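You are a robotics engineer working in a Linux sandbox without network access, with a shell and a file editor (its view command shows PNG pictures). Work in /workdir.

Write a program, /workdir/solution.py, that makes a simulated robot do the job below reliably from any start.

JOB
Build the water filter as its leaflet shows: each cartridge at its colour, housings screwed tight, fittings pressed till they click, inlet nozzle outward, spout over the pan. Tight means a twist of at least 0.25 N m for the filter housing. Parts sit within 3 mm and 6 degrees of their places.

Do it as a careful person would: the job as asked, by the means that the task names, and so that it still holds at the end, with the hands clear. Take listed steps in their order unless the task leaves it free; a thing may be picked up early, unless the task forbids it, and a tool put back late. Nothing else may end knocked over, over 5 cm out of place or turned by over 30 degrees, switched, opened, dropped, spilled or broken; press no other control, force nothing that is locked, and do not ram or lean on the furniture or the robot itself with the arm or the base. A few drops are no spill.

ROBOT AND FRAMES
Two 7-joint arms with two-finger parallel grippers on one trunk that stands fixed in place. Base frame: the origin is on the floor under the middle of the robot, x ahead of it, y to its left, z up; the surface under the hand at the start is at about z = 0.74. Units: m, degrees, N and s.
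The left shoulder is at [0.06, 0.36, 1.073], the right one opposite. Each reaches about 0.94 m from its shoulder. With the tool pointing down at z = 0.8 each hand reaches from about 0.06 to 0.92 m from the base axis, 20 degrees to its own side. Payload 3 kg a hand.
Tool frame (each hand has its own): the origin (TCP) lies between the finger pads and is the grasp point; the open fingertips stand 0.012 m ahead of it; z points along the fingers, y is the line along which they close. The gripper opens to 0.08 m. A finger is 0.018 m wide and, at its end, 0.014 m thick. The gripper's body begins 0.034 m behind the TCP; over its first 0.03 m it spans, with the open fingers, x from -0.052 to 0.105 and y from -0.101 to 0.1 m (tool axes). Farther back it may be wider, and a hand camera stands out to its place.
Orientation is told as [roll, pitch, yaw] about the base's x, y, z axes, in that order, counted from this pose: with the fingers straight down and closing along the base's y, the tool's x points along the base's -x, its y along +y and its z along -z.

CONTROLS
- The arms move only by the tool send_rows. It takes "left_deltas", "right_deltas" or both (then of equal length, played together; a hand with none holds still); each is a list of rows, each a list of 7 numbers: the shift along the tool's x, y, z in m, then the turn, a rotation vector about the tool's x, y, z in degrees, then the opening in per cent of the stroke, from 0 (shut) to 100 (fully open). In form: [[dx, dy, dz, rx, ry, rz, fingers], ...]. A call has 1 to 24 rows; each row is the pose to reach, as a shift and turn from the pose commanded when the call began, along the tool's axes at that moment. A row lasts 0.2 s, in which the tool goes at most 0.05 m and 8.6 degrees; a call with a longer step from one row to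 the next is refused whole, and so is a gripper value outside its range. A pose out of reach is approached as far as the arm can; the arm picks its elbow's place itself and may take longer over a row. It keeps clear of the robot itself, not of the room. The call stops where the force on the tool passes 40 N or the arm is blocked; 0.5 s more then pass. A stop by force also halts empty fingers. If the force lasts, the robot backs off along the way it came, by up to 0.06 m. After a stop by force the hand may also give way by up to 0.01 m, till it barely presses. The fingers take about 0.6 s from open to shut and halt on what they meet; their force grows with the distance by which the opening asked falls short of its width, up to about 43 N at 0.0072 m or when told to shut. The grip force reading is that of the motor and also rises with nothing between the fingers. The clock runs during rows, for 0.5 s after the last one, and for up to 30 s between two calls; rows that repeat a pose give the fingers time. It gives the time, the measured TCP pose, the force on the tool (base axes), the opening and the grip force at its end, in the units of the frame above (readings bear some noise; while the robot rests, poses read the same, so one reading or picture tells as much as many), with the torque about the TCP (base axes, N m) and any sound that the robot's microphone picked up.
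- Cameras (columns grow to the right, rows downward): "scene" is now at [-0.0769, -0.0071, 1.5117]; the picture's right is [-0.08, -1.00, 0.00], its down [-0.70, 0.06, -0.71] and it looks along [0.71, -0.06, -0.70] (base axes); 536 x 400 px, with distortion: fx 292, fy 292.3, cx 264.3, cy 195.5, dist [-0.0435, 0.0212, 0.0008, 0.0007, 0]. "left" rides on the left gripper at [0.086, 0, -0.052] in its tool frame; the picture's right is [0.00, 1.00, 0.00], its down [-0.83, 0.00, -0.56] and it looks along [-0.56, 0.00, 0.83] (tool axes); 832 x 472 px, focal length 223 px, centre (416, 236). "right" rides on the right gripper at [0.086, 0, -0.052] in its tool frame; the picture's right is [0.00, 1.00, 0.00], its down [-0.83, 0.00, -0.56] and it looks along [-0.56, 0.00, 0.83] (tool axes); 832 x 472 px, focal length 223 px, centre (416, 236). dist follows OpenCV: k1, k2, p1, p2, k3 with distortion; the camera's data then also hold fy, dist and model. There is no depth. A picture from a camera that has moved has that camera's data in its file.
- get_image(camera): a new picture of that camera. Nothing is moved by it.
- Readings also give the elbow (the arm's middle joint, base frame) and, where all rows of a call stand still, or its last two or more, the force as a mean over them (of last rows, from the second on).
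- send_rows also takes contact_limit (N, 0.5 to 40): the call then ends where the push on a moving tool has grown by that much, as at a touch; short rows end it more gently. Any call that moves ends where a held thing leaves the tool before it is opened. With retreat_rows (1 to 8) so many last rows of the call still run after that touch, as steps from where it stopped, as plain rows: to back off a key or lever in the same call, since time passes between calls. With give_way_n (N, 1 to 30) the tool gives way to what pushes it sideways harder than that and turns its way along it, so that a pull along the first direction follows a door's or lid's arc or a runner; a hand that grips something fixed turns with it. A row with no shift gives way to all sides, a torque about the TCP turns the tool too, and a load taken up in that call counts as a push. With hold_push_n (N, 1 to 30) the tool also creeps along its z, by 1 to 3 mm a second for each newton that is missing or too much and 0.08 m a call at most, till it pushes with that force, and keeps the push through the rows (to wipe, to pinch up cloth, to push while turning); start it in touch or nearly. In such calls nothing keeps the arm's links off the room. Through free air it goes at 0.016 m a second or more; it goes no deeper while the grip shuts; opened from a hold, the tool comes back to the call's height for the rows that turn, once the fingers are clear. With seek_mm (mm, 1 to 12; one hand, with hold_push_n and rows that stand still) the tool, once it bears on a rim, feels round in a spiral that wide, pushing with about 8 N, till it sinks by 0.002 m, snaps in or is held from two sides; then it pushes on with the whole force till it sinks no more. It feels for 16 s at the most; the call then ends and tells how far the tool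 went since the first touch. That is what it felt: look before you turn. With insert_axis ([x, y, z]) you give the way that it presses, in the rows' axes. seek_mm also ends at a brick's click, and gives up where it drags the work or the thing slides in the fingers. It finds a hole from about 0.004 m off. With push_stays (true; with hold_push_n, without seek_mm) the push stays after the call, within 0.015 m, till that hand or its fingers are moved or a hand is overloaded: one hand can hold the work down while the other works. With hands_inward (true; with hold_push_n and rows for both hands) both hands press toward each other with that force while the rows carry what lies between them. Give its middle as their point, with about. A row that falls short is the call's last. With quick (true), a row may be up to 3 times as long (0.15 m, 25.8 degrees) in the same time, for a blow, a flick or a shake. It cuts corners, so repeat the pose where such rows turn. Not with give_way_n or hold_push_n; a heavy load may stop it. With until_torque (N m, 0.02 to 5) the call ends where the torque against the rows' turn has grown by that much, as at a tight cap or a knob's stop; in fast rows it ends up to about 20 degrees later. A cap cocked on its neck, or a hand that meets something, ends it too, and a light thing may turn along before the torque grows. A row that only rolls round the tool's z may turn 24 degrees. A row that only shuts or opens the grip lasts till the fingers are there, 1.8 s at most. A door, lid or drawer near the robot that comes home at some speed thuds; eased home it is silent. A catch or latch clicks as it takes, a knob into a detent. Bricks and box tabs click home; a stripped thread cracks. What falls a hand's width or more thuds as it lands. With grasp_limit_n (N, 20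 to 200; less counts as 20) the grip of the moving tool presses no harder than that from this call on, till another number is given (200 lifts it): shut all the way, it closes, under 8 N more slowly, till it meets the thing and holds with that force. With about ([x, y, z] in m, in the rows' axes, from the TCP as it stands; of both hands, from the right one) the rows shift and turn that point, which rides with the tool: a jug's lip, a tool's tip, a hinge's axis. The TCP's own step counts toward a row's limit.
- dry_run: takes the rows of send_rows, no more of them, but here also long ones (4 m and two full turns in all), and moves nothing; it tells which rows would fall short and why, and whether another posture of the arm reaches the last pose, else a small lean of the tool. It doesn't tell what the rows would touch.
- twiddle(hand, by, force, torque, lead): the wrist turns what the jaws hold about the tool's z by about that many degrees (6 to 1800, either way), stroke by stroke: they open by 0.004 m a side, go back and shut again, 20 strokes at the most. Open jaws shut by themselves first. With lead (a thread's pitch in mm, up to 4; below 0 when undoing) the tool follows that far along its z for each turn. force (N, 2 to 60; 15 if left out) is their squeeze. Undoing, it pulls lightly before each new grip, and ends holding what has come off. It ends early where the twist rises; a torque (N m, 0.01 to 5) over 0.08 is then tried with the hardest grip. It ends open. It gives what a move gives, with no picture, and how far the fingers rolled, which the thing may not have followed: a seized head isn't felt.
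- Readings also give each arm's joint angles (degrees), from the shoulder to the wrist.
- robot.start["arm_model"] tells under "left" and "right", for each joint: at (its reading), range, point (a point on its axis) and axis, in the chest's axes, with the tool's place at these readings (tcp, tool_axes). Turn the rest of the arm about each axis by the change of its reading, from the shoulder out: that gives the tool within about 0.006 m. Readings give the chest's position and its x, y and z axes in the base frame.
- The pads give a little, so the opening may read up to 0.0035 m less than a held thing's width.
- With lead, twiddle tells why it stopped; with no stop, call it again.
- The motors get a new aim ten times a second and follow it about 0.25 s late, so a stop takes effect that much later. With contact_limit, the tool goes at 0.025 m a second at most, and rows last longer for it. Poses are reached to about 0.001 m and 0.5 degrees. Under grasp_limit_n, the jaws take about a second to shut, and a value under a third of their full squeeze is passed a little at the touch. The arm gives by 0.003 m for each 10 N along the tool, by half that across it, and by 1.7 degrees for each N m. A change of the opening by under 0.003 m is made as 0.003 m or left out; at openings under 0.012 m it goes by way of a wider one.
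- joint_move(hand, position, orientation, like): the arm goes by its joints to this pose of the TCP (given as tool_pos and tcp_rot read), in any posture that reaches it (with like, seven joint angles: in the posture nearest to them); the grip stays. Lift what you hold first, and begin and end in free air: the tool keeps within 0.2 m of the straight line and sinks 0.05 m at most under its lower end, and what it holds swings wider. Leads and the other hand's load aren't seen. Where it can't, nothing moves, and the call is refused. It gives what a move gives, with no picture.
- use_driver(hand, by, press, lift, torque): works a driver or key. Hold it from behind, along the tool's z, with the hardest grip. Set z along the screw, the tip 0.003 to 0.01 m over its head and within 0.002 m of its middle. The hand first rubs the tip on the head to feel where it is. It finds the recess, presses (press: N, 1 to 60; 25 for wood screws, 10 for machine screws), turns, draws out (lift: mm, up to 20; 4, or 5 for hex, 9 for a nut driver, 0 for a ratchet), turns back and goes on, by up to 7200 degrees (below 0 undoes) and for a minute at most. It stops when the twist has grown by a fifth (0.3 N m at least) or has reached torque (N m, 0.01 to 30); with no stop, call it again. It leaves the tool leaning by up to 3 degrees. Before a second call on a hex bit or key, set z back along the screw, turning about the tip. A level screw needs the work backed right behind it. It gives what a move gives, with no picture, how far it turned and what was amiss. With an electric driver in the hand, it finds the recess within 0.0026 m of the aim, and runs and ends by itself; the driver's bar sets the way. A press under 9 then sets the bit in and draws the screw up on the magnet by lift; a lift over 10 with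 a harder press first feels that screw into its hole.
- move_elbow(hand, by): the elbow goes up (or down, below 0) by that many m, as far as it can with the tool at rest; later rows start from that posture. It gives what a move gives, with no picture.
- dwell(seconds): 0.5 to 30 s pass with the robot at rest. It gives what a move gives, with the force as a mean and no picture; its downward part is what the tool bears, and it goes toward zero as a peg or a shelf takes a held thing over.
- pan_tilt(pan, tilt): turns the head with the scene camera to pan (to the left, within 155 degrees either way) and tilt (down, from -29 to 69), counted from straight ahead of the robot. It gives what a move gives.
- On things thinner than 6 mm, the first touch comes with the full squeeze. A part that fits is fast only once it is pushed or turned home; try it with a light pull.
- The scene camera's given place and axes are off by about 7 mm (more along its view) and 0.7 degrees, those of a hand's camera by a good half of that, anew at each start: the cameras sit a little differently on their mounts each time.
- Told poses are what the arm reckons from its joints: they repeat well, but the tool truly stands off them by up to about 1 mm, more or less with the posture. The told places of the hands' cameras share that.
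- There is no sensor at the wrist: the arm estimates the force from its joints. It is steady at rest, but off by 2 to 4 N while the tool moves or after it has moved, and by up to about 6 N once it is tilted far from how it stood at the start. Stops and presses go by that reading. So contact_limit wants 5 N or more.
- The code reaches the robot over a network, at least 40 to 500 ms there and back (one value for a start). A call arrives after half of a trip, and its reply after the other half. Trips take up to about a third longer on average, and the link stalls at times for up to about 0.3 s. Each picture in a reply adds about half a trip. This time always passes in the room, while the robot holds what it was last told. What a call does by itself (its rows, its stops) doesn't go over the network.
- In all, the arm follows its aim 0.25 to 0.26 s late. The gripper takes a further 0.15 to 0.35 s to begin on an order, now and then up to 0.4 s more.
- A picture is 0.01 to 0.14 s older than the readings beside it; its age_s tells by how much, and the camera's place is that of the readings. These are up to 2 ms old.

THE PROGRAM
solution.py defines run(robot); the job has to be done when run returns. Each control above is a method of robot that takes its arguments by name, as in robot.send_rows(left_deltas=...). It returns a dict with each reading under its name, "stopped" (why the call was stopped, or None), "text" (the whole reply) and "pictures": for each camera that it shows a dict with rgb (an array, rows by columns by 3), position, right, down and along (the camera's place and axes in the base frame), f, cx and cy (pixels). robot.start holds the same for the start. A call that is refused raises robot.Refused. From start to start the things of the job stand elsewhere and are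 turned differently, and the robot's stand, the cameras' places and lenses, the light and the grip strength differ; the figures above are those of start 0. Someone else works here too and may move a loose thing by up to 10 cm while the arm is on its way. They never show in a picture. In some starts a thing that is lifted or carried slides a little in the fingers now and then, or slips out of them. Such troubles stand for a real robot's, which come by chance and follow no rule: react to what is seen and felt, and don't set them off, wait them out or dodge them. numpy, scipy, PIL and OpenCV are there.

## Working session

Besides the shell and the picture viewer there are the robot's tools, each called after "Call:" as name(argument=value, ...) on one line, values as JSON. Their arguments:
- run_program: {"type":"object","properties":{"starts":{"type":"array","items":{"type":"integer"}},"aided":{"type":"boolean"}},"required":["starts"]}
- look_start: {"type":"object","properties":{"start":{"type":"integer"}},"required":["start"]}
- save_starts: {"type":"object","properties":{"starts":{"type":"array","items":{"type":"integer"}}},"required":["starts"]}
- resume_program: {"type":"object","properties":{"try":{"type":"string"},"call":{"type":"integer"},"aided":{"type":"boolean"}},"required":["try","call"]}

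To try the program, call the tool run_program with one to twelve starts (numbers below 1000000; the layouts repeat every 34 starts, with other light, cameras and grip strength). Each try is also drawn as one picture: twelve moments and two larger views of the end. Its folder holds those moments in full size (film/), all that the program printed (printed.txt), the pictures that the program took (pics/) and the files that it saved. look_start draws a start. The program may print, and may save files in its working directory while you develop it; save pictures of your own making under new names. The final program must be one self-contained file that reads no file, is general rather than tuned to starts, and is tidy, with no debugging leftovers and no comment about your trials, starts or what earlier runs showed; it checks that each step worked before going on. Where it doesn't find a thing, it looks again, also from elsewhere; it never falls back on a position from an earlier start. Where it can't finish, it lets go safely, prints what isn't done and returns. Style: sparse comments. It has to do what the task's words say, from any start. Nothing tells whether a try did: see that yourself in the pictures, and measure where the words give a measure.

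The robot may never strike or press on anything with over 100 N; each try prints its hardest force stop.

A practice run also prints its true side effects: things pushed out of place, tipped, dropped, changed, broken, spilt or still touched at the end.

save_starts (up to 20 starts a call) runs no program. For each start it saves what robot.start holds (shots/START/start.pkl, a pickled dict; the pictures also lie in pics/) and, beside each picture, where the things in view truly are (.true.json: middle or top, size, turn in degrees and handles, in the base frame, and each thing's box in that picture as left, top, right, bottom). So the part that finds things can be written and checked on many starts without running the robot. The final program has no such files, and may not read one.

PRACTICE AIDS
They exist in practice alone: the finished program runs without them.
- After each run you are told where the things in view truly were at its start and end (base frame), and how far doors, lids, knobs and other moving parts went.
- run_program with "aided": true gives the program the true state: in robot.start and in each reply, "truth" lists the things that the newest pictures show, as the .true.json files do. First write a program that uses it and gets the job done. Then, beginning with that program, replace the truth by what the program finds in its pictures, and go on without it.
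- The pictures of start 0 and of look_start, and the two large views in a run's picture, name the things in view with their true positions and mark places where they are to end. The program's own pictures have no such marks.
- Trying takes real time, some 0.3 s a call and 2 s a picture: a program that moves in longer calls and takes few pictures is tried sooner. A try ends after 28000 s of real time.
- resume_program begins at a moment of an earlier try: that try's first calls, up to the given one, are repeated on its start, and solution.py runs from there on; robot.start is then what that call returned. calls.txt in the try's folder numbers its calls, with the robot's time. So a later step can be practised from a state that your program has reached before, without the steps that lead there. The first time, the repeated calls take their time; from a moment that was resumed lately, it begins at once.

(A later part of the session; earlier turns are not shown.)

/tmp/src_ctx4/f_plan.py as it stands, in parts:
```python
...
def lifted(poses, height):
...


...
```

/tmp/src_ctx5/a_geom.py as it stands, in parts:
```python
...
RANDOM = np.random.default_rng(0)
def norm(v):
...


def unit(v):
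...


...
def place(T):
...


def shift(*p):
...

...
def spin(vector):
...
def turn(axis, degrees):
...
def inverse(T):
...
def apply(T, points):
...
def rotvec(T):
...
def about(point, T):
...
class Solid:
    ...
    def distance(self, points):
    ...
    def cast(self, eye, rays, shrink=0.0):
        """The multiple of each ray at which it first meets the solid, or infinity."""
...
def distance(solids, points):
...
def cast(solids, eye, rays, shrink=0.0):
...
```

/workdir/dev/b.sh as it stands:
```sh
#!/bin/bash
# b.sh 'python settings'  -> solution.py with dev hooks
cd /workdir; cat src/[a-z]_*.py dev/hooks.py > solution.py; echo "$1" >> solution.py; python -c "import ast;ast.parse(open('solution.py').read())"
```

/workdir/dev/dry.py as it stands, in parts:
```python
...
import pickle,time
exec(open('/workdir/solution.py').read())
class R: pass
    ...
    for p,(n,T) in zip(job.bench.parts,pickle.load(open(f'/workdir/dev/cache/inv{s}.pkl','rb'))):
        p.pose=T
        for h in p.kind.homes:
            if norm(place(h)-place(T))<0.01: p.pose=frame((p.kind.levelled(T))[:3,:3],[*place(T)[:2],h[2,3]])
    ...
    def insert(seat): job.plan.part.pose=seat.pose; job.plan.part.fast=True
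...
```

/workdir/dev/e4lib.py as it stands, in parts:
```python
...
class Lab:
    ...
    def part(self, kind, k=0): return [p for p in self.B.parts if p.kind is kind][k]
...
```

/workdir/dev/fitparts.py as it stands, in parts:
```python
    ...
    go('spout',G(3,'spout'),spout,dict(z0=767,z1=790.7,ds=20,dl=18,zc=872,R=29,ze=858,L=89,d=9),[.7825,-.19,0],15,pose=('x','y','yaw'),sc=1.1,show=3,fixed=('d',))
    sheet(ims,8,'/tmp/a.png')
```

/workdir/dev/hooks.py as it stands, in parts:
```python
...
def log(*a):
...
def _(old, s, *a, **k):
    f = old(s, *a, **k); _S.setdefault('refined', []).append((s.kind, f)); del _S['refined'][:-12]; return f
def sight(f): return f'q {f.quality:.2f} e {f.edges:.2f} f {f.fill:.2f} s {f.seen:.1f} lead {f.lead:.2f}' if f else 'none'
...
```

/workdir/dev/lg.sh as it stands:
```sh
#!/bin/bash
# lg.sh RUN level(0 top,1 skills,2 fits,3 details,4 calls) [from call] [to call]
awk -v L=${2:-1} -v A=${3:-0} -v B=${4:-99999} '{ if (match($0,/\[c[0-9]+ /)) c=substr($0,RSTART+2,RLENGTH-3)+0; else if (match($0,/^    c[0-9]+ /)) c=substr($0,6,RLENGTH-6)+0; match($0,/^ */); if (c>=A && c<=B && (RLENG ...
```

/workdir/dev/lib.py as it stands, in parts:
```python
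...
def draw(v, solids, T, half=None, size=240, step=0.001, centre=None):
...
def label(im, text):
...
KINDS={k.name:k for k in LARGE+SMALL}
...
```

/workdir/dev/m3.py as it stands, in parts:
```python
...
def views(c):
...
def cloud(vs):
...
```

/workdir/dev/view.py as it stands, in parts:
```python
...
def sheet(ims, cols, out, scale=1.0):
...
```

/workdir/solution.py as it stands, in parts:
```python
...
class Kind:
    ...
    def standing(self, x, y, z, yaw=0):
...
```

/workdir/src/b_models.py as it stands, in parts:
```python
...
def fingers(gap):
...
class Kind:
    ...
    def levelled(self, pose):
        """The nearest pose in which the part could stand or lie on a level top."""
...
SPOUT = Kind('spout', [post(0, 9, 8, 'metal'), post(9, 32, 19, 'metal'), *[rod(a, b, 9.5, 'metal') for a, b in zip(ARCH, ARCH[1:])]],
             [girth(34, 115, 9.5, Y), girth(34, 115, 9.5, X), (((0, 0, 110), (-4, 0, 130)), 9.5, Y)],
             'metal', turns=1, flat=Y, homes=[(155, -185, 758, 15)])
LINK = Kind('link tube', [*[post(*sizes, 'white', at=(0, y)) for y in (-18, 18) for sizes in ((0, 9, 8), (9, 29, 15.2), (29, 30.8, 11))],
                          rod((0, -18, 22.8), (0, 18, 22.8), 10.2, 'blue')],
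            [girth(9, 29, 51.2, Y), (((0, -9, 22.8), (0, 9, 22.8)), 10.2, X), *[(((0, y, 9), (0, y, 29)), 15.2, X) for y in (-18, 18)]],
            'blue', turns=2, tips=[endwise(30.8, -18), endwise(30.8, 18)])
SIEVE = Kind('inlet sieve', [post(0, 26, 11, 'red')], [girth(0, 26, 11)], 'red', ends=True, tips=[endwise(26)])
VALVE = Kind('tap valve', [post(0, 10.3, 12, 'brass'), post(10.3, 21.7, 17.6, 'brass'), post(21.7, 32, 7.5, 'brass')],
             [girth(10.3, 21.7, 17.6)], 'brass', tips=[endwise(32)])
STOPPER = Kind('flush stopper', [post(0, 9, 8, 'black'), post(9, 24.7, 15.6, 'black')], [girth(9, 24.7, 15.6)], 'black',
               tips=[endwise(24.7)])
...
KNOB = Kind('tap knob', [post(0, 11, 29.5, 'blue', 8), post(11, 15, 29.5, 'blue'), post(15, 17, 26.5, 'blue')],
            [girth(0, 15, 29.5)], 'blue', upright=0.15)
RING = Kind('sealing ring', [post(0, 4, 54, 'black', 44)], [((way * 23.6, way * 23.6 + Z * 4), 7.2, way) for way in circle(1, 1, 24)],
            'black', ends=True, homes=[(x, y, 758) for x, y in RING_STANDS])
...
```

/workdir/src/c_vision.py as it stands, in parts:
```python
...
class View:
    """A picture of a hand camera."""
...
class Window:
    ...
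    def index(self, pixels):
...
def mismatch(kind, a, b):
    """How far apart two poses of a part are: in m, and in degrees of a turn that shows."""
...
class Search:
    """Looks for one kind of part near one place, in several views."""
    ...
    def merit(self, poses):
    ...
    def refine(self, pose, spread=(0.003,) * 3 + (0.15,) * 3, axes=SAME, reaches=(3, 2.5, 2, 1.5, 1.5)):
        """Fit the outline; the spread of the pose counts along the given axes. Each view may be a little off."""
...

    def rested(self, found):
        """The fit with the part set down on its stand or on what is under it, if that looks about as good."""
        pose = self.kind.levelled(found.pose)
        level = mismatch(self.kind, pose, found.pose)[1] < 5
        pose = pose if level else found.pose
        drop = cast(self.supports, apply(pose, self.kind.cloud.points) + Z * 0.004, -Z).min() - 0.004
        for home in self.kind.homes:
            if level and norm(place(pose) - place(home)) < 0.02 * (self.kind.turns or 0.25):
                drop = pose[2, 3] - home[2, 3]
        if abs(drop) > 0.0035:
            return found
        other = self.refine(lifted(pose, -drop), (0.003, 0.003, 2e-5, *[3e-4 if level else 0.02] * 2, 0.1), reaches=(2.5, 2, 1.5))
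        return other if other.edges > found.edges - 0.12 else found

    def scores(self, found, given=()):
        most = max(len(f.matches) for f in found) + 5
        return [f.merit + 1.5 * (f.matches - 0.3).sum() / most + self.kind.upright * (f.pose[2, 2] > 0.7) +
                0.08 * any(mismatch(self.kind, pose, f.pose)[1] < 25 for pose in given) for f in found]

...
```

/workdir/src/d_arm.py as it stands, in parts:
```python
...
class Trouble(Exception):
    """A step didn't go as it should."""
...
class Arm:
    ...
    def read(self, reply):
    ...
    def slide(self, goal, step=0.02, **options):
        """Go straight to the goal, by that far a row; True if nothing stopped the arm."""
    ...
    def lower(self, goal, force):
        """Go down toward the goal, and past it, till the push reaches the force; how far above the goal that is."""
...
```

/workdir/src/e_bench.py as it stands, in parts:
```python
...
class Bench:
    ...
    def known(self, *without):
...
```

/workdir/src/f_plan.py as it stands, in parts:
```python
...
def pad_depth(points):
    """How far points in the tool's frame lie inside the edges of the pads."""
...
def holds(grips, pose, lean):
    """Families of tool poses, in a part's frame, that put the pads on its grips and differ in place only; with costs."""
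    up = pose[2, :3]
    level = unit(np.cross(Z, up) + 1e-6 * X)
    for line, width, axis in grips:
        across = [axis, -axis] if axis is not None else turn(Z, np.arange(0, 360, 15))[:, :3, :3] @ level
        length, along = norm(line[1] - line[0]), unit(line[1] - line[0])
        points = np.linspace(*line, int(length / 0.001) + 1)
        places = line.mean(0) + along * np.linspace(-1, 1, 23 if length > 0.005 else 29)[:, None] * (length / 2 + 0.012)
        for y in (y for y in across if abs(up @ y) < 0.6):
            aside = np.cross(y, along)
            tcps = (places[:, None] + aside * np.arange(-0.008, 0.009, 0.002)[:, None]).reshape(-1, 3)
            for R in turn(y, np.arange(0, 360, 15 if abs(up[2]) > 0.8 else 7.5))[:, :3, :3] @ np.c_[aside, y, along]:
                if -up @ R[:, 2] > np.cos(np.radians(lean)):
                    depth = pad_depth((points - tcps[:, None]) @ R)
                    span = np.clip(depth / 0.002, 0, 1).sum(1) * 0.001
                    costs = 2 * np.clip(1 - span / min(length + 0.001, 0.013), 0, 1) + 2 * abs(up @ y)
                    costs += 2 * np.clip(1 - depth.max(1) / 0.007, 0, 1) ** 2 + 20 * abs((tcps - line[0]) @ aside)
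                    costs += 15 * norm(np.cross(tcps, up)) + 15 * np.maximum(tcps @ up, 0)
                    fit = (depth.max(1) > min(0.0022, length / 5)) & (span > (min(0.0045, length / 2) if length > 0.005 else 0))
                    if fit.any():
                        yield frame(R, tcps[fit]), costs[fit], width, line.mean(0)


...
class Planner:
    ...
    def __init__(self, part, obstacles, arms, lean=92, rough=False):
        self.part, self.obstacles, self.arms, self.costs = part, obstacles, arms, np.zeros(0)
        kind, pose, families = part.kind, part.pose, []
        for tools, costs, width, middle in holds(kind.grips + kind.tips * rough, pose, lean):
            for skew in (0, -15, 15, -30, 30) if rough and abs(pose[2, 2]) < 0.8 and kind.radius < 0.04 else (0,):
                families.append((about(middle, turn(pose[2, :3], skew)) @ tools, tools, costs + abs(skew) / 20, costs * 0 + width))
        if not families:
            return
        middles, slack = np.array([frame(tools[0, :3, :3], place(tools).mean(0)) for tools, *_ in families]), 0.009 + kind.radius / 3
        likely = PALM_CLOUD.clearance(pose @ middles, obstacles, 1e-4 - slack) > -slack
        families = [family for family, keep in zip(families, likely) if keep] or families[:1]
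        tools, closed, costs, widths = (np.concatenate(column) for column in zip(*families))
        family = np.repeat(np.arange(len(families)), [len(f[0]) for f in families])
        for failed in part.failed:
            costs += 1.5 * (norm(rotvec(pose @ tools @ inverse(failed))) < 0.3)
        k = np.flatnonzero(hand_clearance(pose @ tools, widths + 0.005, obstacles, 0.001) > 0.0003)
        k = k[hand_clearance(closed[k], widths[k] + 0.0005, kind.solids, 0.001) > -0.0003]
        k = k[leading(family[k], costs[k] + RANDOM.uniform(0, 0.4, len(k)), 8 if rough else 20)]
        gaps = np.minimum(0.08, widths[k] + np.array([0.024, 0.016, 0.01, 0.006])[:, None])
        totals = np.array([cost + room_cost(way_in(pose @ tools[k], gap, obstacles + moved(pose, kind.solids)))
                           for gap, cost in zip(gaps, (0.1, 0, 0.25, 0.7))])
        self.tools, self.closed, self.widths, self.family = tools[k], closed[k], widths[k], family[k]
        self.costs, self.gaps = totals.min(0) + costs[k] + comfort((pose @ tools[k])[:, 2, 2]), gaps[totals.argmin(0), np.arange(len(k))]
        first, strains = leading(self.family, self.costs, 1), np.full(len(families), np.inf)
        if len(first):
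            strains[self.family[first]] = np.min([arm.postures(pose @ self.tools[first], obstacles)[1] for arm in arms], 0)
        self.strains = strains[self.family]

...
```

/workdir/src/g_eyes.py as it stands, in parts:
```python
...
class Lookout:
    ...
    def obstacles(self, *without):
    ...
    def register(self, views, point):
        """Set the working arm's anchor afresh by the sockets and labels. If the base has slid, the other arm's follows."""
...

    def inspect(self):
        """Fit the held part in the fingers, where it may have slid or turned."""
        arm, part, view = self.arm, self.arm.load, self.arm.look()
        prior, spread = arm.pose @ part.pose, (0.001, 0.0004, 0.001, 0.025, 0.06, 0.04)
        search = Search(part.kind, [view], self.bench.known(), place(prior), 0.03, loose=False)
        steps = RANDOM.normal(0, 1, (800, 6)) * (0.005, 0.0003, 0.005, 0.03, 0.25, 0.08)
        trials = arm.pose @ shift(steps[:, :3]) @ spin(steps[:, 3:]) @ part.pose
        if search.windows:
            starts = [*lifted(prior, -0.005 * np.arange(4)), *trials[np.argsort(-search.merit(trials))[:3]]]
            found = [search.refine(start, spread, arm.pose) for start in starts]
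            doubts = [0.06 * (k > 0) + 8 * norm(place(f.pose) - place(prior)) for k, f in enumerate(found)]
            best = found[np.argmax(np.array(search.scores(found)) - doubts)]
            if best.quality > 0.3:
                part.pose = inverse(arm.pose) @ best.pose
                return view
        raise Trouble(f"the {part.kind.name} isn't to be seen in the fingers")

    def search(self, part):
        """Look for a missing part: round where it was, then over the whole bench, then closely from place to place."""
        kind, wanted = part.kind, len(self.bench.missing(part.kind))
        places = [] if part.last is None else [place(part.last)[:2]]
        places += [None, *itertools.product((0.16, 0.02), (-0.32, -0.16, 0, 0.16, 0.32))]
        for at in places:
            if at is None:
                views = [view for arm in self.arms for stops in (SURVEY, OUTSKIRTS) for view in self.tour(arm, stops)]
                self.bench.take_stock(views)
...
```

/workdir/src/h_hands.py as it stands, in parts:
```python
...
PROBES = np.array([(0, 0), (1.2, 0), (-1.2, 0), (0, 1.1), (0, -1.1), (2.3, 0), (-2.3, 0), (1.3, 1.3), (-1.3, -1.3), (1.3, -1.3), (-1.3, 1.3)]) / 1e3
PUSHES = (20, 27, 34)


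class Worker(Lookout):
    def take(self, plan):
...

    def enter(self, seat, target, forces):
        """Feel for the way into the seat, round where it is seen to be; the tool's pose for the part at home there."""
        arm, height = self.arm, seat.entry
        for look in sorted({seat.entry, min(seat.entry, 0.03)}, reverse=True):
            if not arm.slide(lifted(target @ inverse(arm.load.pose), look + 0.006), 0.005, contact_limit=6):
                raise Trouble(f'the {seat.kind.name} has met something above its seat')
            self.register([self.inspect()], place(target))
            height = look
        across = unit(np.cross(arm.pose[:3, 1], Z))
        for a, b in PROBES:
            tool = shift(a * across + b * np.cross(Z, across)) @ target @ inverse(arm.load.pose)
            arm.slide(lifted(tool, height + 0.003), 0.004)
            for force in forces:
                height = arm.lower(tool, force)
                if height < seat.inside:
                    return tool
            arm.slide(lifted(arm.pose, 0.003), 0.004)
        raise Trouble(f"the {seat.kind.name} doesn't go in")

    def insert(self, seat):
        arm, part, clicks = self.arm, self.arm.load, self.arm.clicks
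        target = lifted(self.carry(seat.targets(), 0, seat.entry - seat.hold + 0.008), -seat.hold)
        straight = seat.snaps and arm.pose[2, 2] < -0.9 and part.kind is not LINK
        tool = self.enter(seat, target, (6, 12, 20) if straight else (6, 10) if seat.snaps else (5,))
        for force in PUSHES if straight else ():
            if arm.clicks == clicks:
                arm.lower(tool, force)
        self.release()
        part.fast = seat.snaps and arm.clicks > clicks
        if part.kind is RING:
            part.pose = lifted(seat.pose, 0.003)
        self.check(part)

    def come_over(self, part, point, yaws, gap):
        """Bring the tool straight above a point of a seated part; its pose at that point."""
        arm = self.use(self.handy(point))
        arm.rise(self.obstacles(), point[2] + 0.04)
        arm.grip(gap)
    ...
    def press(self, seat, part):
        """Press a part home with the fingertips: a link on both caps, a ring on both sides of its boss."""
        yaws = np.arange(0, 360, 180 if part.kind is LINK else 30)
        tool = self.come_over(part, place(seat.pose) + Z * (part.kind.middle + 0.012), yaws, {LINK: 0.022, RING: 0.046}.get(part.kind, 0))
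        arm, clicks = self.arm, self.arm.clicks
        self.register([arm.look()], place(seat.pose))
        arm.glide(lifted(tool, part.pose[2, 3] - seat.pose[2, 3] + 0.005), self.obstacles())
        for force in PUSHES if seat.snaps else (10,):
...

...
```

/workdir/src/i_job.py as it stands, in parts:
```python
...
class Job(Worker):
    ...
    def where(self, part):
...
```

```bash
cd /workdir; cat dev/lib.py | head -90; W=170 dev/lg.sh 019_start5 2 495 545 | grep -vE '^==|FOUND' | cut -c1-150
```

```text
import glob, pickle, os, time, sys
for _f in sorted(glob.glob('/workdir/src/[a-z]_*.py')): exec(compile(open(_f).read(), _f, 'exec'))
from view import sheet, load
np.set_printoptions(precision=3, suppress=True, linewidth=200)
CAM = frame(np.array([[0, 1, 0], [-0.8265, 0, -0.563], [-0.563, 0, 0.8265]]).T, (0.086, 0, -0.052))
class FakeArm:
    def __init__(s, side): s.side = side; s.mount = CAM; s.anchor = SAME; s.gap = 0.08; s.balance = np.ones(3)
def campose(P):
    u, _, v = np.linalg.svd(np.c_[P['right'], P['down'], P['along']]); return frame(u @ v, P['position'])
def toolpose(r, side): return frame(Rotation.from_euler('xyz', r[side + '_tcp_rot'], degrees=True).as_matrix(), r[side + '_tool_pos']) @ DOWN
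def mkview(arm, d, fix=SAME):
    arm.gap = d.get('gap', 0.08); arm.told = d['pose'] if 'pose' in d else fix @ campose(d['pic']) @ inverse(CAM)
    v = View(arm, d['pic']); v.target = d.get('target'); return v
def cal(arm, views, key):
    f = f'/workdir/dev/cache/cal{key}.pkl'
    if not os.path.exists(f):
        e = calibrate(arm, views); pickle.dump((arm.mount, arm.anchor, arm.balance, e), open(f, 'wb'))
    arm.mount, arm.anchor, arm.balance, arm.e = pickle.load(open(f, 'rb'))
def session(s):
    d = f'/workdir/runs/007_start{s}'; st = pickle.load(open(d + '/start.pkl', 'rb')); out = {}
    for c in 'LR':
        arm = FakeArm(c)
        for f in sorted(glob.glob(f'{d}/{c}_*.pkl'), key=lambda f: f[-7:]): out.setdefault(f.split('_')[-2], []).append(mkview(arm, pickle.load(open(f, 'rb'))))
        cal(arm, [v for v in out['base'] if v.arm is arm], f's{s}{c}')
    for t in st['truth']: t['p'] = np.array(t['centre']) - place(st['S'])
    return st, out
SETS = {int(d.split('start')[1]): d for d in sorted(glob.glob('/workdir/runs/00[45]_start*')) if os.path.exists(d + '/R4.pkl')}
def survey(s):
    d = SETS[s]; st = pickle.load(open(d + '/start.pkl', 'rb')); out = []; r = pickle.load(open(f'/workdir/shots/{s}/start.pkl', 'rb'))
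    for c, side in zip('LR', ('left', 'right')):
        arm = FakeArm(c); fix = toolpose(r, side) @ CAM @ inverse(campose(r['pictures'][side]))
        vs = [mkview(arm, pickle.load(open(f'{d}/{c}{k}.pkl', 'rb')), fix) for k in range(5)]; cal(arm, vs, f'{s}{c}'); out += vs
    st['S'] = shift(st['C'] - [0.0005, 0, 0])
    for t in st['truth']: t['p'] = np.array(t['centre']) - place(st['S'])
    return st, out
def outline_px(v, solids, T, step=0.001):
    eye = apply(inverse(T), place(v.pose)); P = np.vstack([s.outline(eye, step)[0] for s in solids])
    ok = (cast(solids, eye, P - eye, 1e-4) > 0.999) & (distance(solids, P) > -1e-4); P = apply(T, P[ok]); return P[apply(inverse(v.pose), P)[:, 2] > 0.01]
def draw(v, solids, T, half=None, size=240, step=0.001, centre=None):
    P = outline_px(v, solids, T, step); c = place(T) if centre is None else np.array(centre); eye = place(v.pose)
    half = half or (norm(P - c).max() * 1.25 if len(P) else 0.03)
    a = unit(c - eye); r = unit(np.cross(a, Z + 0.05 * X)); d = np.cross(a, r); t = np.linspace(-half, half, size)
    im = cv2.remap(v.rgb, v.project(c + t[None, :, None] * r + t[:, None, None] * d).astype(np.float32), None, cv2.INTER_CUBIC)
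    Q = eye + (P - eye) * (norm(c - eye) / ((P - eye) @ a))[:, None] - c
    uv = np.round((np.c_[Q @ r, Q @ d] / half + 1) / 2 * (size - 1)).astype(int); uv = uv[((uv >= 0) & (uv < size)).all(1)]
    im[uv[:, 1], uv[:, 0]] = (0, 255, 0); return im
def overlay(v, items, step=0.002):
    im = v.rgb.copy()
    for solids, T in items:
        uv = np.round(v.project(outline_px(v, solids, T, step))).astype(int); uv = uv[((uv >= 0) & (uv < v.size)).all(1)]; im[uv[:, 1], uv[:, 0]] = (0, 255, 0)
    return im
def label(im, text):
    im = np.ascontiguousarray(im)
    for k, t in enumerate(text.split('\n')):
        cv2.putText(im, t, (2, 11 + 12 * k), 0, 0.38, (0, 0, 0), 3); cv2.putText(im, t, (2, 11 + 12 * k), 0, 0.38, (255, 255, 0), 1)
    return im
def show(S,f,w,size=300):
    kind=S.kind; rel=inverse(w.pose)@f.pose
    P,n,off,st=w.edges(kind.seen,rel,1.5); m=np.minimum(2*st,1)*np.exp(-(off/0.8)**2)
    c=w.view.project(place(f.pose)[None])[0]; uv=w.view.pixels(apply(rel,P)); h=abs(uv-c).max()*1.2
    M=np.array([[size/2/h,0,size/2-c[0]*size/2/h],[0,size/2/h,size/2-c[1]*size/2/h]])
    im=cv2.warpAffine((255*(w.view.rgb/255.)**0.7).astype(np.uint8),M,(size,size),flags=cv2.INTER_CUBIC)
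    for (u,v),k in zip(uv@M[:,:2].T+M[:,2],m): cv2.circle(im,(int(u),int(v)),1,(int(255*(1-k)),int(255*k),0),-1)
    return im
ims=[]
KINDS={k.name:k for k in LARGE+SMALL}
def loadv(f):
    d=pickle.load(open(f,'rb')); a=FakeArm('x'); a.anchor,a.mount,a.balance,a.told,a.gap=d['anchor'],d['mount'],d['balance'],d['tool'],d['gap']
    L=d['lens']; v=View(a,dict(rgb=d['rgb'],f=L[0,0],cx=L[0,2]+0.5,cy=L[1,2]+0.5)); v.parts=[(KINDS[n],(a.anchor@a.told@T if h else T)) for n,T,h in d['parts'] if T is not None]; v.name=os.path.basename(f)[:-4]; return v
def crop(v,c,half=0.04,size=400,lines=False):
    im=draw(v,[s for k,T in v.parts for s in moved(T,k.solids) if norm(place(T)-c)<half*1.5]+SOCKETS if lines else ROOM[3:],SAME,half,size,centre=c); return label((255*(im/255.)**0.8).astype(np.uint8),v.name)
  LOCATE v[83, 84] flush stopper (-159.6 0.2 748.6) -> (-159.6 0.5 747.8) tilt 90 turn 0.3 q 0.81 e 0.71 f 0.78 s 2.1 lead 0.72
  plan direct flush stopper (-159.6 0.5 747.8) tilt 90  3.9 l w16+16 lean 15 0.9s
 TAKE direct flush stopper 3.9 l w16+16 lean 15 tcp (-0.4 8.0 8.1) [c497 t818.9 r477 u122]
  LOCATE v[85, 86] flush stopper (-159.6 0.5 747.8) -> (-159.0 0.5 747.8) tilt 90 turn 2.6 q 0.71 e 0.61 f 0.70 s 2.2 lead 0.22
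  INHAND v87 (-6.1 0.0 9.9) d [ 4.8  0.  -5.5] r [ 2.6 12.5 -4.7] #4 q 0.69 e 0.59 f 0.72 s 0.9 lead 1.00
 INSERT flush stopper [c516 t848.5 r490 u122]
 TROUBLE the place is out of reach
 RECOVER  [c516 t848.5 r490 u122]
 SET_DOWN  [c516 t848.5 r490 u122]
  carried to (-160.0 0.0 752.1) tilt 90 lean 28 [c517 t851.5 r492 u122]
  LOCATE v[88, 89] flush stopper (-160.0 0.0 752.4) -> (-150.5 -0.8 747.8) tilt 90 turn 3.9 q 0.71 e 0.61 f 0.74 s 1.8 lead 0.53
  plan direct flush stopper (-150.5 -0.8 747.8) tilt 90  3.7 l w16+16 lean 15 1.0s
 TAKE direct flush stopper 3.7 l w16+16 lean 15 tcp (0.1 8.0 8.1) [c529 t871.0 r501 u124]
  LOCATE v[90, 91] flush stopper (-150.5 -0.8 747.8) -> (-150.5 -1.0 748.2) tilt 77 turn 12.7 q 0.70 e 0.60 f 0.82 s 2.0 lead 0.41
  INHAND v92 (-3.7 0.0 10.7) d [ 8.7 -1.3 -5.8] r [1.  5.1 6.9] #6 q 0.60 e 0.50 f 0.63 s 1.0 lead 1.00
 INSERT flush stopper [c545 t890.8 r511 u125]
 TROUBLE the place is out of reach
CUT SHORT
END [c545 t890.8 r511 u125]
```

```bash
cd /workdir; cat >> dev/lib.py <<'E'
def RUN(r): return glob.glob(f'/workdir/runs/{r}')[0] if '_' in r else None
class RArm(FakeArm):
    load = None
    pose = property(lambda s: s.anchor @ s.told)
    def look(s): return s.view
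def replay(run, n, *more):
    """A Lookout as it was at view n; job.views has that view and the more."""
    job = Job.__new__(Job); job.bench = Bench(); job.views = []
    for k in (n, *more)[::-1]:
        d = pickle.load(open(f'/workdir/runs/{run}/v{k:03d}.pkl', 'rb')); a = RArm(d['side'])
        a.anchor, a.mount, a.balance, a.told, a.gap = d['anchor'], d['mount'], d['balance'], d['tool'], d['gap']
        L = d['lens']; a.view = View(a, dict(rgb=cv2.imdecode(d['png'], 1), f=L[0, 0], cx=L[0, 2] + 0.5, cy=L[1, 2] + 0.5)); a.view.n = k; job.views.insert(0, a.view)
    for p, (_, T, h) in zip(job.bench.parts, d['parts']):
        p.pose, p.held = T, h
        if h: a.load = p
    job.arm, job.arms = a, [a]
    return job
def bright(im, g=0.75): return (255 * (im / 255.) ** g).astype(np.uint8)
def part_of(job, name, near=None):
    ps = [p for p in job.bench.parts if name in p.kind.name and p.pose is not None]
    return min(ps, key=lambda p: norm(place(job.where(p)) - np.array(near) / 1e3)) if near is not None else ps[0]
E
cat dev/view.py; cat > /tmp/t.py <<'E'
import sys; sys.path.insert(0,'/workdir/dev')
from lib import *
ims=[]
for run,n in [('019_start5',65),('019_start5',87),('019_start5',92),('019_start5',35),('019_start5',21),('019_start1',46),('019_start1',52),('019_start1',63),('019_start1',78),('019_start1',97)]:
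    j=replay(run,n); p=j.arm.load; T=j.where(p); v=j.views[0]
    ims.append(label(bright(draw(v,p.kind.seen,T,size=300,half=min(0.06,p.kind.radius*1.5))),f'{run[4:]} v{n} prior'))
sheet(ims,5,'/tmp/a.png') if False else cv2.imwrite('/tmp/a.png',np.vstack([np.hstack(ims[:5]),np.hstack(ims[5:])])[...,::-1])
E
python /tmp/t.py
```

```text
import pickle, numpy as np, cv2
def load(p):
    d = pickle.load(open(p, 'rb')); return d['pic'] if 'pic' in d else d
def sheet(ims, cols, out, scale=1.0):
    ims = [cv2.resize(i, None, fx=scale, fy=scale, interpolation=cv2.INTER_CUBIC if scale > 1 else cv2.INTER_AREA) if scale != 1 else i for i in ims]
    h = max(i.shape[0] for i in ims); w = max(i.shape[1] for i in ims)
    W = np.zeros((h * ((len(ims) + cols - 1) // cols), w * cols, 3), np.uint8)
    for k, i in enumerate(ims): W[(k // cols) * h:(k // cols) * h + i.shape[0], (k % cols) * w:(k % cols) * w + i.shape[1]] = i
    cv2.imwrite(out, W[..., ::-1])
```

View /tmp/a.png

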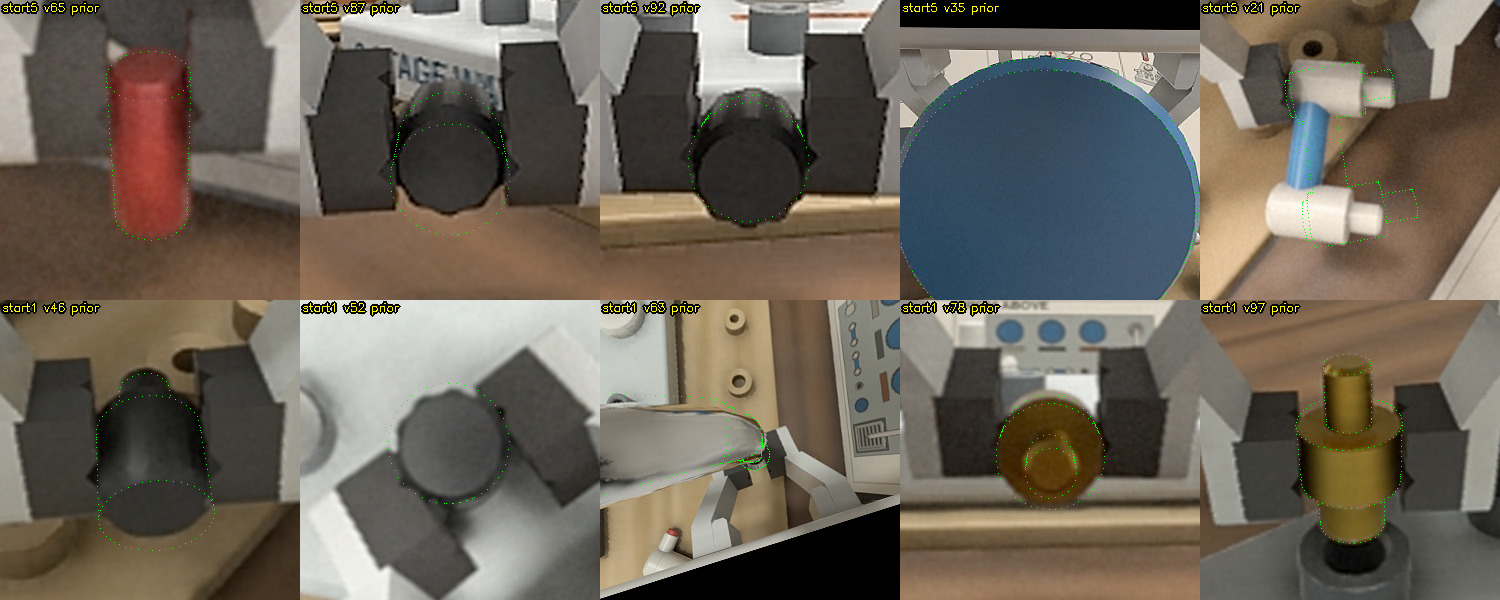

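```bash
cd /workdir; cat > /tmp/t.py <<'E'
import sys; sys.path.insert(0,'/workdir/dev')
from lib import *
for run,n in [('019_start5',65),('019_start5',87),('019_start1',46),('019_start1',51),('019_start1',52)]:
    j=replay(run,n); arm=j.arm; part=arm.load; view=j.views[0]
    prior, spread = arm.pose @ part.pose, (0.001, 0.0004, 0.001, 0.025, 0.06, 0.04)
    search = Search(part.kind, [view], j.bench.known(), place(prior), 0.03, loose=False)
    steps = RANDOM.normal(0, 1, (800, 6)) * (0.005, 0.0003, 0.005, 0.03, 0.25, 0.08)
    trials = arm.pose @ shift(steps[:, :3]) @ spin(steps[:, 3:]) @ part.pose
    starts = [prior, *trials[np.argsort(-search.merit(trials))[:2]]]
    found = [search.refine(start, spread, arm.pose) for start in starts]
    print(run,n,part.kind.name,'gap',arm.gap)
    for f,s in zip(found,search.scores(found)):
        T=inverse(arm.pose)@f.pose
        print('  d',((place(T)-place(part.pose))*1e3).round(1),'r',np.degrees(rotvec(T@inverse(part.pose))).round(0),f'score {s:.2f} merit {f.merit:.2f} e {f.edges:.2f} n {len(f.matches)} fill {f.fill:.2f}')
import json
for f in glob.glob('/workdir/shots/[0-9]/pics/*.true.json')[:40]:
    for t in json.load(open(f)) if isinstance(json.load(open(f)),list) else json.load(open(f)).get('things',[]):
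        KINDS.setdefault('_'+t['name'],t.get('size'))
print({k:v for k,v in KINDS.items() if k[0]=='_'})
E
python /tmp/t.py
```

```text
019_start5 65 inlet sieve gap 0.0101
  d [-0.2 -0.1 -0.3] r [0. 1. 0.] score 1.43 merit 1.02 e 0.56 n 56 fill 0.92
  d [ 1.1 -0.  -1.5] r [0. 2. 5.] score 1.39 merit 1.03 e 0.52 n 56 fill 0.90
  d [ 4.7  0.  -4.8] r [-1. -1.  7.] score 1.44 merit 0.92 e 0.62 n 57 fill 0.75
019_start5 87 flush stopper gap 0.0148
  d [-0.1  0.  -0.5] r [ 0. -1.  0.] score 0.48 merit 0.50 e 0.26 n 54 fill 0.51
  d [ 3.9  0.6 -1.6] r [-1. 22. -5.] score 1.17 merit 0.72 e 0.62 n 69 fill 0.80
  d [ 2.4 -0.6 -4.2] r [2. 8. 3.] score 0.99 merit 0.61 e 0.53 n 80 fill 0.63
019_start1 46 flush stopper gap 0.0148
  d [-0.2 -0.1 -0.5] r [-0. -2.  0.] score 0.96 merit 0.91 e 0.32 n 91 fill 0.78
  d [ 5.4 -0.1 -5.7] r [-0. 19.  1.] score 1.12 merit 1.05 e 0.33 n 86 fill 0.83
  d [ 5.5  0.1 -6.2] r [ 2. 16.  1.] score 1.19 merit 1.04 e 0.39 n 90 fill 0.80
019_start1 51 flush stopper gap 0.0148
  d [-0.7 -0.2 -0.3] r [-1.  1.  0.] score 0.87 merit 0.69 e 0.45 n 61 fill 0.84
  d [ 3.6  0.3 -1.3] r [-0.  6. -2.] score 0.77 merit 0.62 e 0.44 n 55 fill 0.69
  d [ 2.1 -0.3 -2.1] r [ 2. -0.  0.] score 1.14 merit 0.64 e 0.62 n 89 fill 0.73
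019_start1 52 flush stopper gap 0.0148
  d [-0.5  0.  -0.4] r [-0.  2.  0.] score 0.10 merit -0.16 e 0.53 n 55 fill -0.19
  d [-0.4  0.2 -6.5] r [-1. -6.  4.] score -0.09 merit -0.04 e 0.25 n 84 fill -0.04
  d [ 0.5 -0.1 -1.9] r [ 1. -3.  0.] score 0.31 merit -0.07 e 0.55 n 80 fill -0.09
{'_sealing ring': [0.054, 0.054, 0.004], '_sediment cartridge': [0.032, 0.032, 0.095], '_carbon cartridge': [0.032, 0.032, 0.095], '_mineral cartridge': [0.032, 0.032, 0.095], '_inlet sieve': [0.011, 0.011, 0.026], '_drip pan': [0.056, 0.06, 0.018], '_drip grid': [0.048, 0.052, 0.025], '_spout collar': [0.033, 0.033, 0.009], '_filter housing': [0.055, 0.055, 0.121], '_link tube': [0.051, 0.015, 0.031], '_inlet elbow': [0.044, 0.027, 0.04]}
```

```bash
cd /workdir; python - <<'E'
def sub(p, a, b, n=1):
    s=open(p).read(); assert s.count(a)>=1, (p,a[:40]); open(p,'w').write(s.replace(a,b,n))
def between_(p, a, b, new):
    s=open(p).read(); i=s.index(a); j=s.index(b,i); open(p,'w').write(s[:i]+new+s[j:])
between_('src/g_eyes.py','    def inspect(self):','    def search(self',
'''    def inspect(self):
        """Fit the held part in the fingers. One view hardly tells depth, so the likely ways for it to move come first."""
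        arm, part, view = self.arm, self.arm.load, self.arm.look()
        prior, (_, closing, ahead) = arm.pose @ part.pose, arm.pose[:3, :3].T
        search = Search(part.kind, [view], self.bench.known(), place(prior), 0.03, loose=False)
        if not search.windows:
            return view
        across, down = np.cross(unit(place(prior) - place(view.pose)), closing), closing * closing[2] - Z
        guesses = [(across * mm, 0.012 * mm * mm) for mm in (0, 1.5, -1.5, 3, -3)]
        guesses += [(way * mm, doubt) for way, doubt in ((down, 0.1), (ahead, 0.16)) for mm in (3, 6, 9, 13, 17)]
        found = [search.refine(shift(step / 1e3) @ prior, (5e-4, 3e-4, 5e-4, 0.008, 0.012, 0.008), arm.pose) for step, _ in guesses]
        best = found[np.argmax(np.array(search.scores(found)) - [doubt for _, doubt in guesses])]
        if best.edges < 0.5:
            steps = RANDOM.normal(0, 1, (1500, 6)) * (0.003, 0.0003, 0.004, 0.06, 0.3, 0.1)
            trials = arm.pose @ shift(steps[:, :3]) @ spin(steps[:, 3:]) @ part.pose
            found = [search.refine(trial, (0.001, 4e-4, 0.001, 0.03, 0.06, 0.04), arm.pose)
                     for trial in (prior, *trials[np.argsort(-search.merit(trials))[:4]])]
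            best = max([best] + [f for f in found if f.edges > best.edges + 0.17 and f.merit > best.merit - 0.1], key=lambda f: f.edges)
        if best.edges > 0.28:
            part.pose = inverse(arm.pose) @ best.pose
        elif best.fill < 0.3 and best.seen > 0.3:
            raise Trouble(f"the {part.kind.name} isn't to be seen in the fingers")
        return view

''')
between_('src/c_vision.py','    def rested(self','    def scores(self',
'''    def rested(self, found):
        """The fit with the part set down on its stand or on what is under it, if that looks about as good."""
        flat = self.kind.levelled(found.pose)
        askew = mismatch(self.kind, flat, found.pose)[1]
        alone = sum(s.distance(apply(found.pose, self.probes)).min() < 0.003 for s in self.supports) < 2
        for pose, level in [(flat, True)] * int(askew < 20) + [(found.pose, False)]:
            drop = cast(self.supports, apply(pose, self.kind.cloud.points) + Z * 0.004, -Z).min() - 0.004
            for home in self.kind.homes:
                if level and norm(place(pose) - place(home)) < 0.02 * (self.kind.turns or 0.25):
                    drop = pose[2, 3] - home[2, 3]
            if abs(drop) < 0.0035:
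                other = self.refine(lifted(pose, -drop), (0.003, 0.003, 2e-5, *[3e-4 if level else 0.02] * 2, 0.1), reaches=(2.5, 2, 1.5))
                if other.edges > found.edges - (0.2 if alone else 0.12 if askew < 5 or not level else 0.03):
                    return other
        return found

''')
sub('src/f_plan.py',"""                    costs += 15 * norm(np.cross(tcps, up)) + 15 * np.maximum(tcps @ up, 0)
""","""                    costs += 15 * norm(np.cross(tcps, up)) + 15 * np.maximum(tcps @ up, 0)
                    costs += np.clip(1 - pad_depth((points - up * 0.004 - tcps[:, None]) @ R).max(1) / 0.004, 0, 1.5)
""")
sub('src/f_plan.py',"""        for failed in part.failed:
""","""        costs += 1.5 * np.clip(1 - distance(kind.solids, place(closed @ arms[0].mount)) / 0.05, 0, 1)
        for failed in part.failed:
""")
between_('src/h_hands.py','    def enter(self','    def insert(self',
'''    def enter(self, seat, target, forces):
        """Feel for the way into the seat, round where it is seen to be; the tool's pose for the part at home there."""
        arm, height = self.arm, seat.entry
        for look in sorted({seat.entry, min(seat.entry, 0.03)}, reverse=True):
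            if not arm.slide(lifted(target @ inverse(arm.load.pose), look + 0.006), 0.005, contact_limit=6):
                raise Trouble(f'the {seat.kind.name} has met something above its seat')
            self.register([self.inspect()], place(target))
            height = look
        across, tries = unit(np.cross(arm.pose[:3, 1], Z)), 2
        for a, b in PROBES:
            tool = shift(a * across + b * np.cross(Z, across)) @ target @ inverse(arm.load.pose)
            arm.slide(lifted(tool, height + 0.003), 0.004)
            for force in forces:
                height = arm.lower(tool, force)
                if height < 0.003:
                    break
            if tries and seat.kind in TIGHT and 0.003 < height < seat.entry - 0.004:
                (tool, height), tries = self.wriggle(tool, height, force), tries - 1
            if height < seat.inside:
                return tool
            arm.slide(lifted(arm.pose, 0.003), 0.004)
        raise Trouble(f"the {seat.kind.name} doesn't go in")

    def wriggle(self, tool, height, force):
        """Tilt a part that sticks halfway about its lower end; the tool's pose with which it goes deepest, and how high it stays."""
        arm, tried = self.arm, [(tool, height)]
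        end = place(tool @ arm.load.pose) - Z * arm.load.kind.middle
        for tilt in (3.5, -3.5, 7, -7, None):
            trial = min(tried, key=lambda t: t[1])[0] if tilt is None else about(end, turn(tool[:3, 1], tilt)) @ tool
            arm.slide(lifted(arm.pose, max(height + 0.002 - tried[-1][1], 0.0005)), 0.004)
            arm.slide(lifted(trial, max(height + 0.002, tried[-1][1])), 0.004)
            tried.append((trial, arm.lower(trial, force)))
            if tried[-1][1] < max(0.003, height - 0.0028):
                break
        return tried[-1]

''')
sub('src/h_hands.py',"PUSHES = (20, 27, 34)\n","PUSHES = (20, 27, 34)\nTIGHT = (LINK, SIEVE, STOPPER, VALVE, KNOB, SPOUT)\nTOPS = {LINK: (0.022, 0), RING: (0.046, 0), VALVE: (0.0095, 0.0103)}\n")
sub('src/h_hands.py','''        """Press a part home with the fingertips: a link on both caps, a ring on both sides of its boss."""
        yaws = np.arange(0, 360, 180 if part.kind is LINK else 30)
        tool = self.come_over(part, place(seat.pose) + Z * (part.kind.middle + 0.012), yaws, {LINK: 0.022, RING: 0.046}.get(part.kind, 0))
''','''        """Press a part home with the fingertips: a link on both caps, the valve beside its stem, a ring beside its boss."""
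        yaws, (gap, below) = np.arange(0, 360, 180 if part.kind is LINK else 30), TOPS.get(part.kind, (0, 0))
        tool = self.come_over(part, place(seat.pose) + Z * (part.kind.middle - below + 0.012), yaws, gap)
''')
sub('src/h_hands.py',"part.pose[2, 3] - seat.pose[2, 3] + 0.005), self.obstacles())","part.pose[2, 3] - seat.pose[2, 3] + below + 0.005), self.obstacles())")
sub('dev/hooks.py',"_S['refined'][:-12]","_S['refined'][:-24]")
E
cat > /tmp/t.py <<'E'
import sys; sys.path.insert(0,'/workdir/dev')
from lib import *
import re
old=Search.refine; L=[]
def ref(s,*a,**k): f=old(s,*a,**k); L.append(f); return f
Search.refine=ref
for run in ('019_start5','019_start1'):
  for line in open(f'/workdir/runs/{run}/log.txt'):
    m=re.match(r'  INHAND v(\d+) \S+ \S+ \S+ d (.*?\]) r (.*?\])',line)
    if not m: continue
    j=replay(run,int(m[1])); p=j.arm.load; b=p.pose; L.clear(); t=time.time()
    try: j.inspect()
    except Trouble as e: print(e)
    k=int(np.argmin([abs(f.pose-j.where(p)).max() for f in L]))
    d=(place(p.pose)-place(b))*1e3; r=np.degrees(rotvec(p.pose@inverse(b)))
    if k or norm(d)>1.2 or L[k].edges<0.45: print(run[-1],m[1],p.kind.name[-7:],'d',d.round(1),'r',r.round(0),f'#{k} e {L[k].edges:.2f} e0 {L[0].edges:.2f} | was',m[2],m[3])
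E
python /tmp/t.py
```

```text
5 21 nk tube d [ 0.6  4.5 -1.7] r [-5. -0. 16.] #16 e 0.61 e0 0.20 | was [ 6.3  3.6 -7. ] [ 1.2 19.9 12.7]
5 87 stopper d [ 8.  -0.  -4.4] r [-1. 25. -4.] #16 e 0.65 e0 0.29 | was [ 4.8  0.  -5.5] [ 2.6 12.5 -4.7]
1 36 t sieve d [ 1.3 -0.1 -1.6] r [  1. -10.   0.] #16 e 0.70 e0 0.46 | was [-0.6 -0.2 -0.4] [ 0.6 -2.8 -0.2]
1 46 stopper d [-1.5 -0.1 -0.9] r [3. 5. 1.] #17 e 0.56 e0 0.25 | was [ 2.8  0.2 -4.1] [ 1.  12.4 -0.3]
1 51 stopper d [-0.6 -0.1 -0.6] r [-0. -0. -0.] #1 e 0.63 e0 0.58 | was [ 2.5 -0.6 -2. ] [0.9 0.8 2.6]
1 52 stopper d [-10.8   0.1   7.4] r [-0. -0. -0.] #8 e 0.82 e0 0.17 | was [0. 0. 0.] [-0.  0.  0.]
1 63 spout d [-11.    0.2   6.2] r [ 0. -0.  0.] #8 e 0.34 e0 0.38 | was [-6.4 -0.8  6.6] [-2.7  1.  -2.6]
1 96 p valve d [-0.8  0.   0.2] r [ 0. -7.  4.] #19 e 0.61 e0 0.43 | was [-0.7 -0.   0.2] [-0.2 -5.8  0. ]
1 105 t elbow d [-0.1  0.  -0.8] r [ 0.  1. -0.] #1 e 0.49 e0 0.43 | was [-0.1 -0.1 -0.2] [-1.2  0.3 -0.6]
1 119 t elbow d [ 0.1 -0.   0. ] r [ 0. -0.  0.] #2 e 0.47 e0 0.44 | was [ 0.  -0.1 -0.1] [-0.5  0.   1.1]
```

```bash
cd /workdir; cat > dev/ed.py <<'E'
def sub(p, a, b, n=1):
    p='/workdir/src/'+p if '/' not in p else p
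    s=open(p).read(); assert s.count(a)>=1, (p,a[:60]); open(p,'w').write(s.replace(a,b,n))
def span(p, a, b, new):
    p='/workdir/src/'+p if '/' not in p else p
    s=open(p).read(); i=s.index(a); j=s.index(b,i) if b else len(s); open(p,'w').write(s[:i]+new+s[j:])
E
PYTHONPATH=dev python - <<'E'
from ed import *
span('g_eyes.py',"        best = found[np.argmax(np.array(search.scores(found)) - [doubt","        if best.edges > 0.28:",
'''        best = found[np.argmax([1.5 * f.edges + 0.5 * f.fill - doubt for f, (_, doubt) in zip(found, guesses)])]
        if best.edges < 0.5:
            doubt = lambda poses: 0.5 * norm(rotvec(poses @ inverse(prior))) + 15 * norm(place(poses) - place(prior))
            steps = RANDOM.normal(0, 1, (1500, 6)) * (0.003, 0.0003, 0.004, 0.06, 0.3, 0.1)
            trials = arm.pose @ shift(steps[:, :3]) @ spin(steps[:, 3:]) @ part.pose
            for trial in (prior, *trials[np.argsort(doubt(trials) - search.merit(trials))[:5]]):
                other = search.refine(trial, (0.001, 4e-4, 0.001, 0.03, 0.06, 0.04), arm.pose)
                if other.edges - doubt(other.pose) > best.edges - doubt(best.pose) + 0.06 and other.fill > best.fill - 0.1:
                    best = other
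''')
E
python /tmp/t.py
```

```text
5 21 nk tube d [ 0.6  4.5 -1.7] r [-5. -0. 16.] #17 e 0.61 e0 0.20 | was [ 6.3  3.6 -7. ] [ 1.2 19.9 12.7]
5 87 stopper d [-1.6 -0.  -2.3] r [ 0. -0.  0.] #3 e 0.48 e0 0.29 | was [ 4.8  0.  -5.5] [ 2.6 12.5 -4.7]
1 36 t sieve d [-0.6 -0.2 -0.4] r [ 1. -3. -0.] #15 e 0.62 e0 0.46 | was [-0.6 -0.2 -0.4] [ 0.6 -2.8 -0.2]
1 46 stopper d [-3.7 -0.1  0.5] r [-2.  3. -0.] #20 e 0.67 e0 0.25 | was [ 2.8  0.2 -4.1] [ 1.  12.4 -0.3]
1 51 stopper d [-0.6 -0.1 -0.6] r [-0. -0. -0.] #1 e 0.63 e0 0.58 | was [ 2.5 -0.6 -2. ] [0.9 0.8 2.6]
1 52 stopper d [-10.8   0.1   7.4] r [-0. -0. -0.] #8 e 0.82 e0 0.17 | was [0. 0. 0.] [-0.  0.  0.]
1 63 spout d [-0.8 -0.1 -1.1] r [-0.  0.  0.] #1 e 0.50 e0 0.38 | was [-6.4 -0.8  6.6] [-2.7  1.  -2.6]
1 96 p valve d [-0.7 -0.   0.3] r [-0. -6.  0.] #15 e 0.57 e0 0.43 | was [-0.7 -0.   0.2] [-0.2 -5.8  0. ]
1 105 t elbow d [-0.1  0.  -0.8] r [ 0.  1. -0.] #1 e 0.49 e0 0.43 | was [-0.1 -0.1 -0.2] [-1.2  0.3 -0.6]
1 119 t elbow d [ 0.1 -0.   0. ] r [ 0. -0.  0.] #2 e 0.47 e0 0.44 | was [ 0.  -0.1 -0.1] [-0.5  0.   1.1]
```

```bash
cd /workdir; PYTHONPATH=dev python - <<'E'
from ed import *
sub('dev/dry.py',"        p.pose=T\n","        if T is None: T=p.kind.standing(-230,480,740)\n        p.pose=T\n")
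sub('dev/dry.py',"exec(open('/workdir/solution.py').read())","exec(open(os.environ.get('SOL','/workdir/solution.py')).read())")
E
dev/b.sh 'TROUBLES=12'; cp solution.py /tmp/sol_dry.py; export OMP_NUM_THREADS=1 OPENBLAS_NUM_THREADS=1; (SOL=/tmp/sol_dry.py nice timeout 1500 python dev/dry.py 2 3 0 4 10 8 15 > /tmp/d1.txt 2>&1 &)
```

```text
(no output)
```

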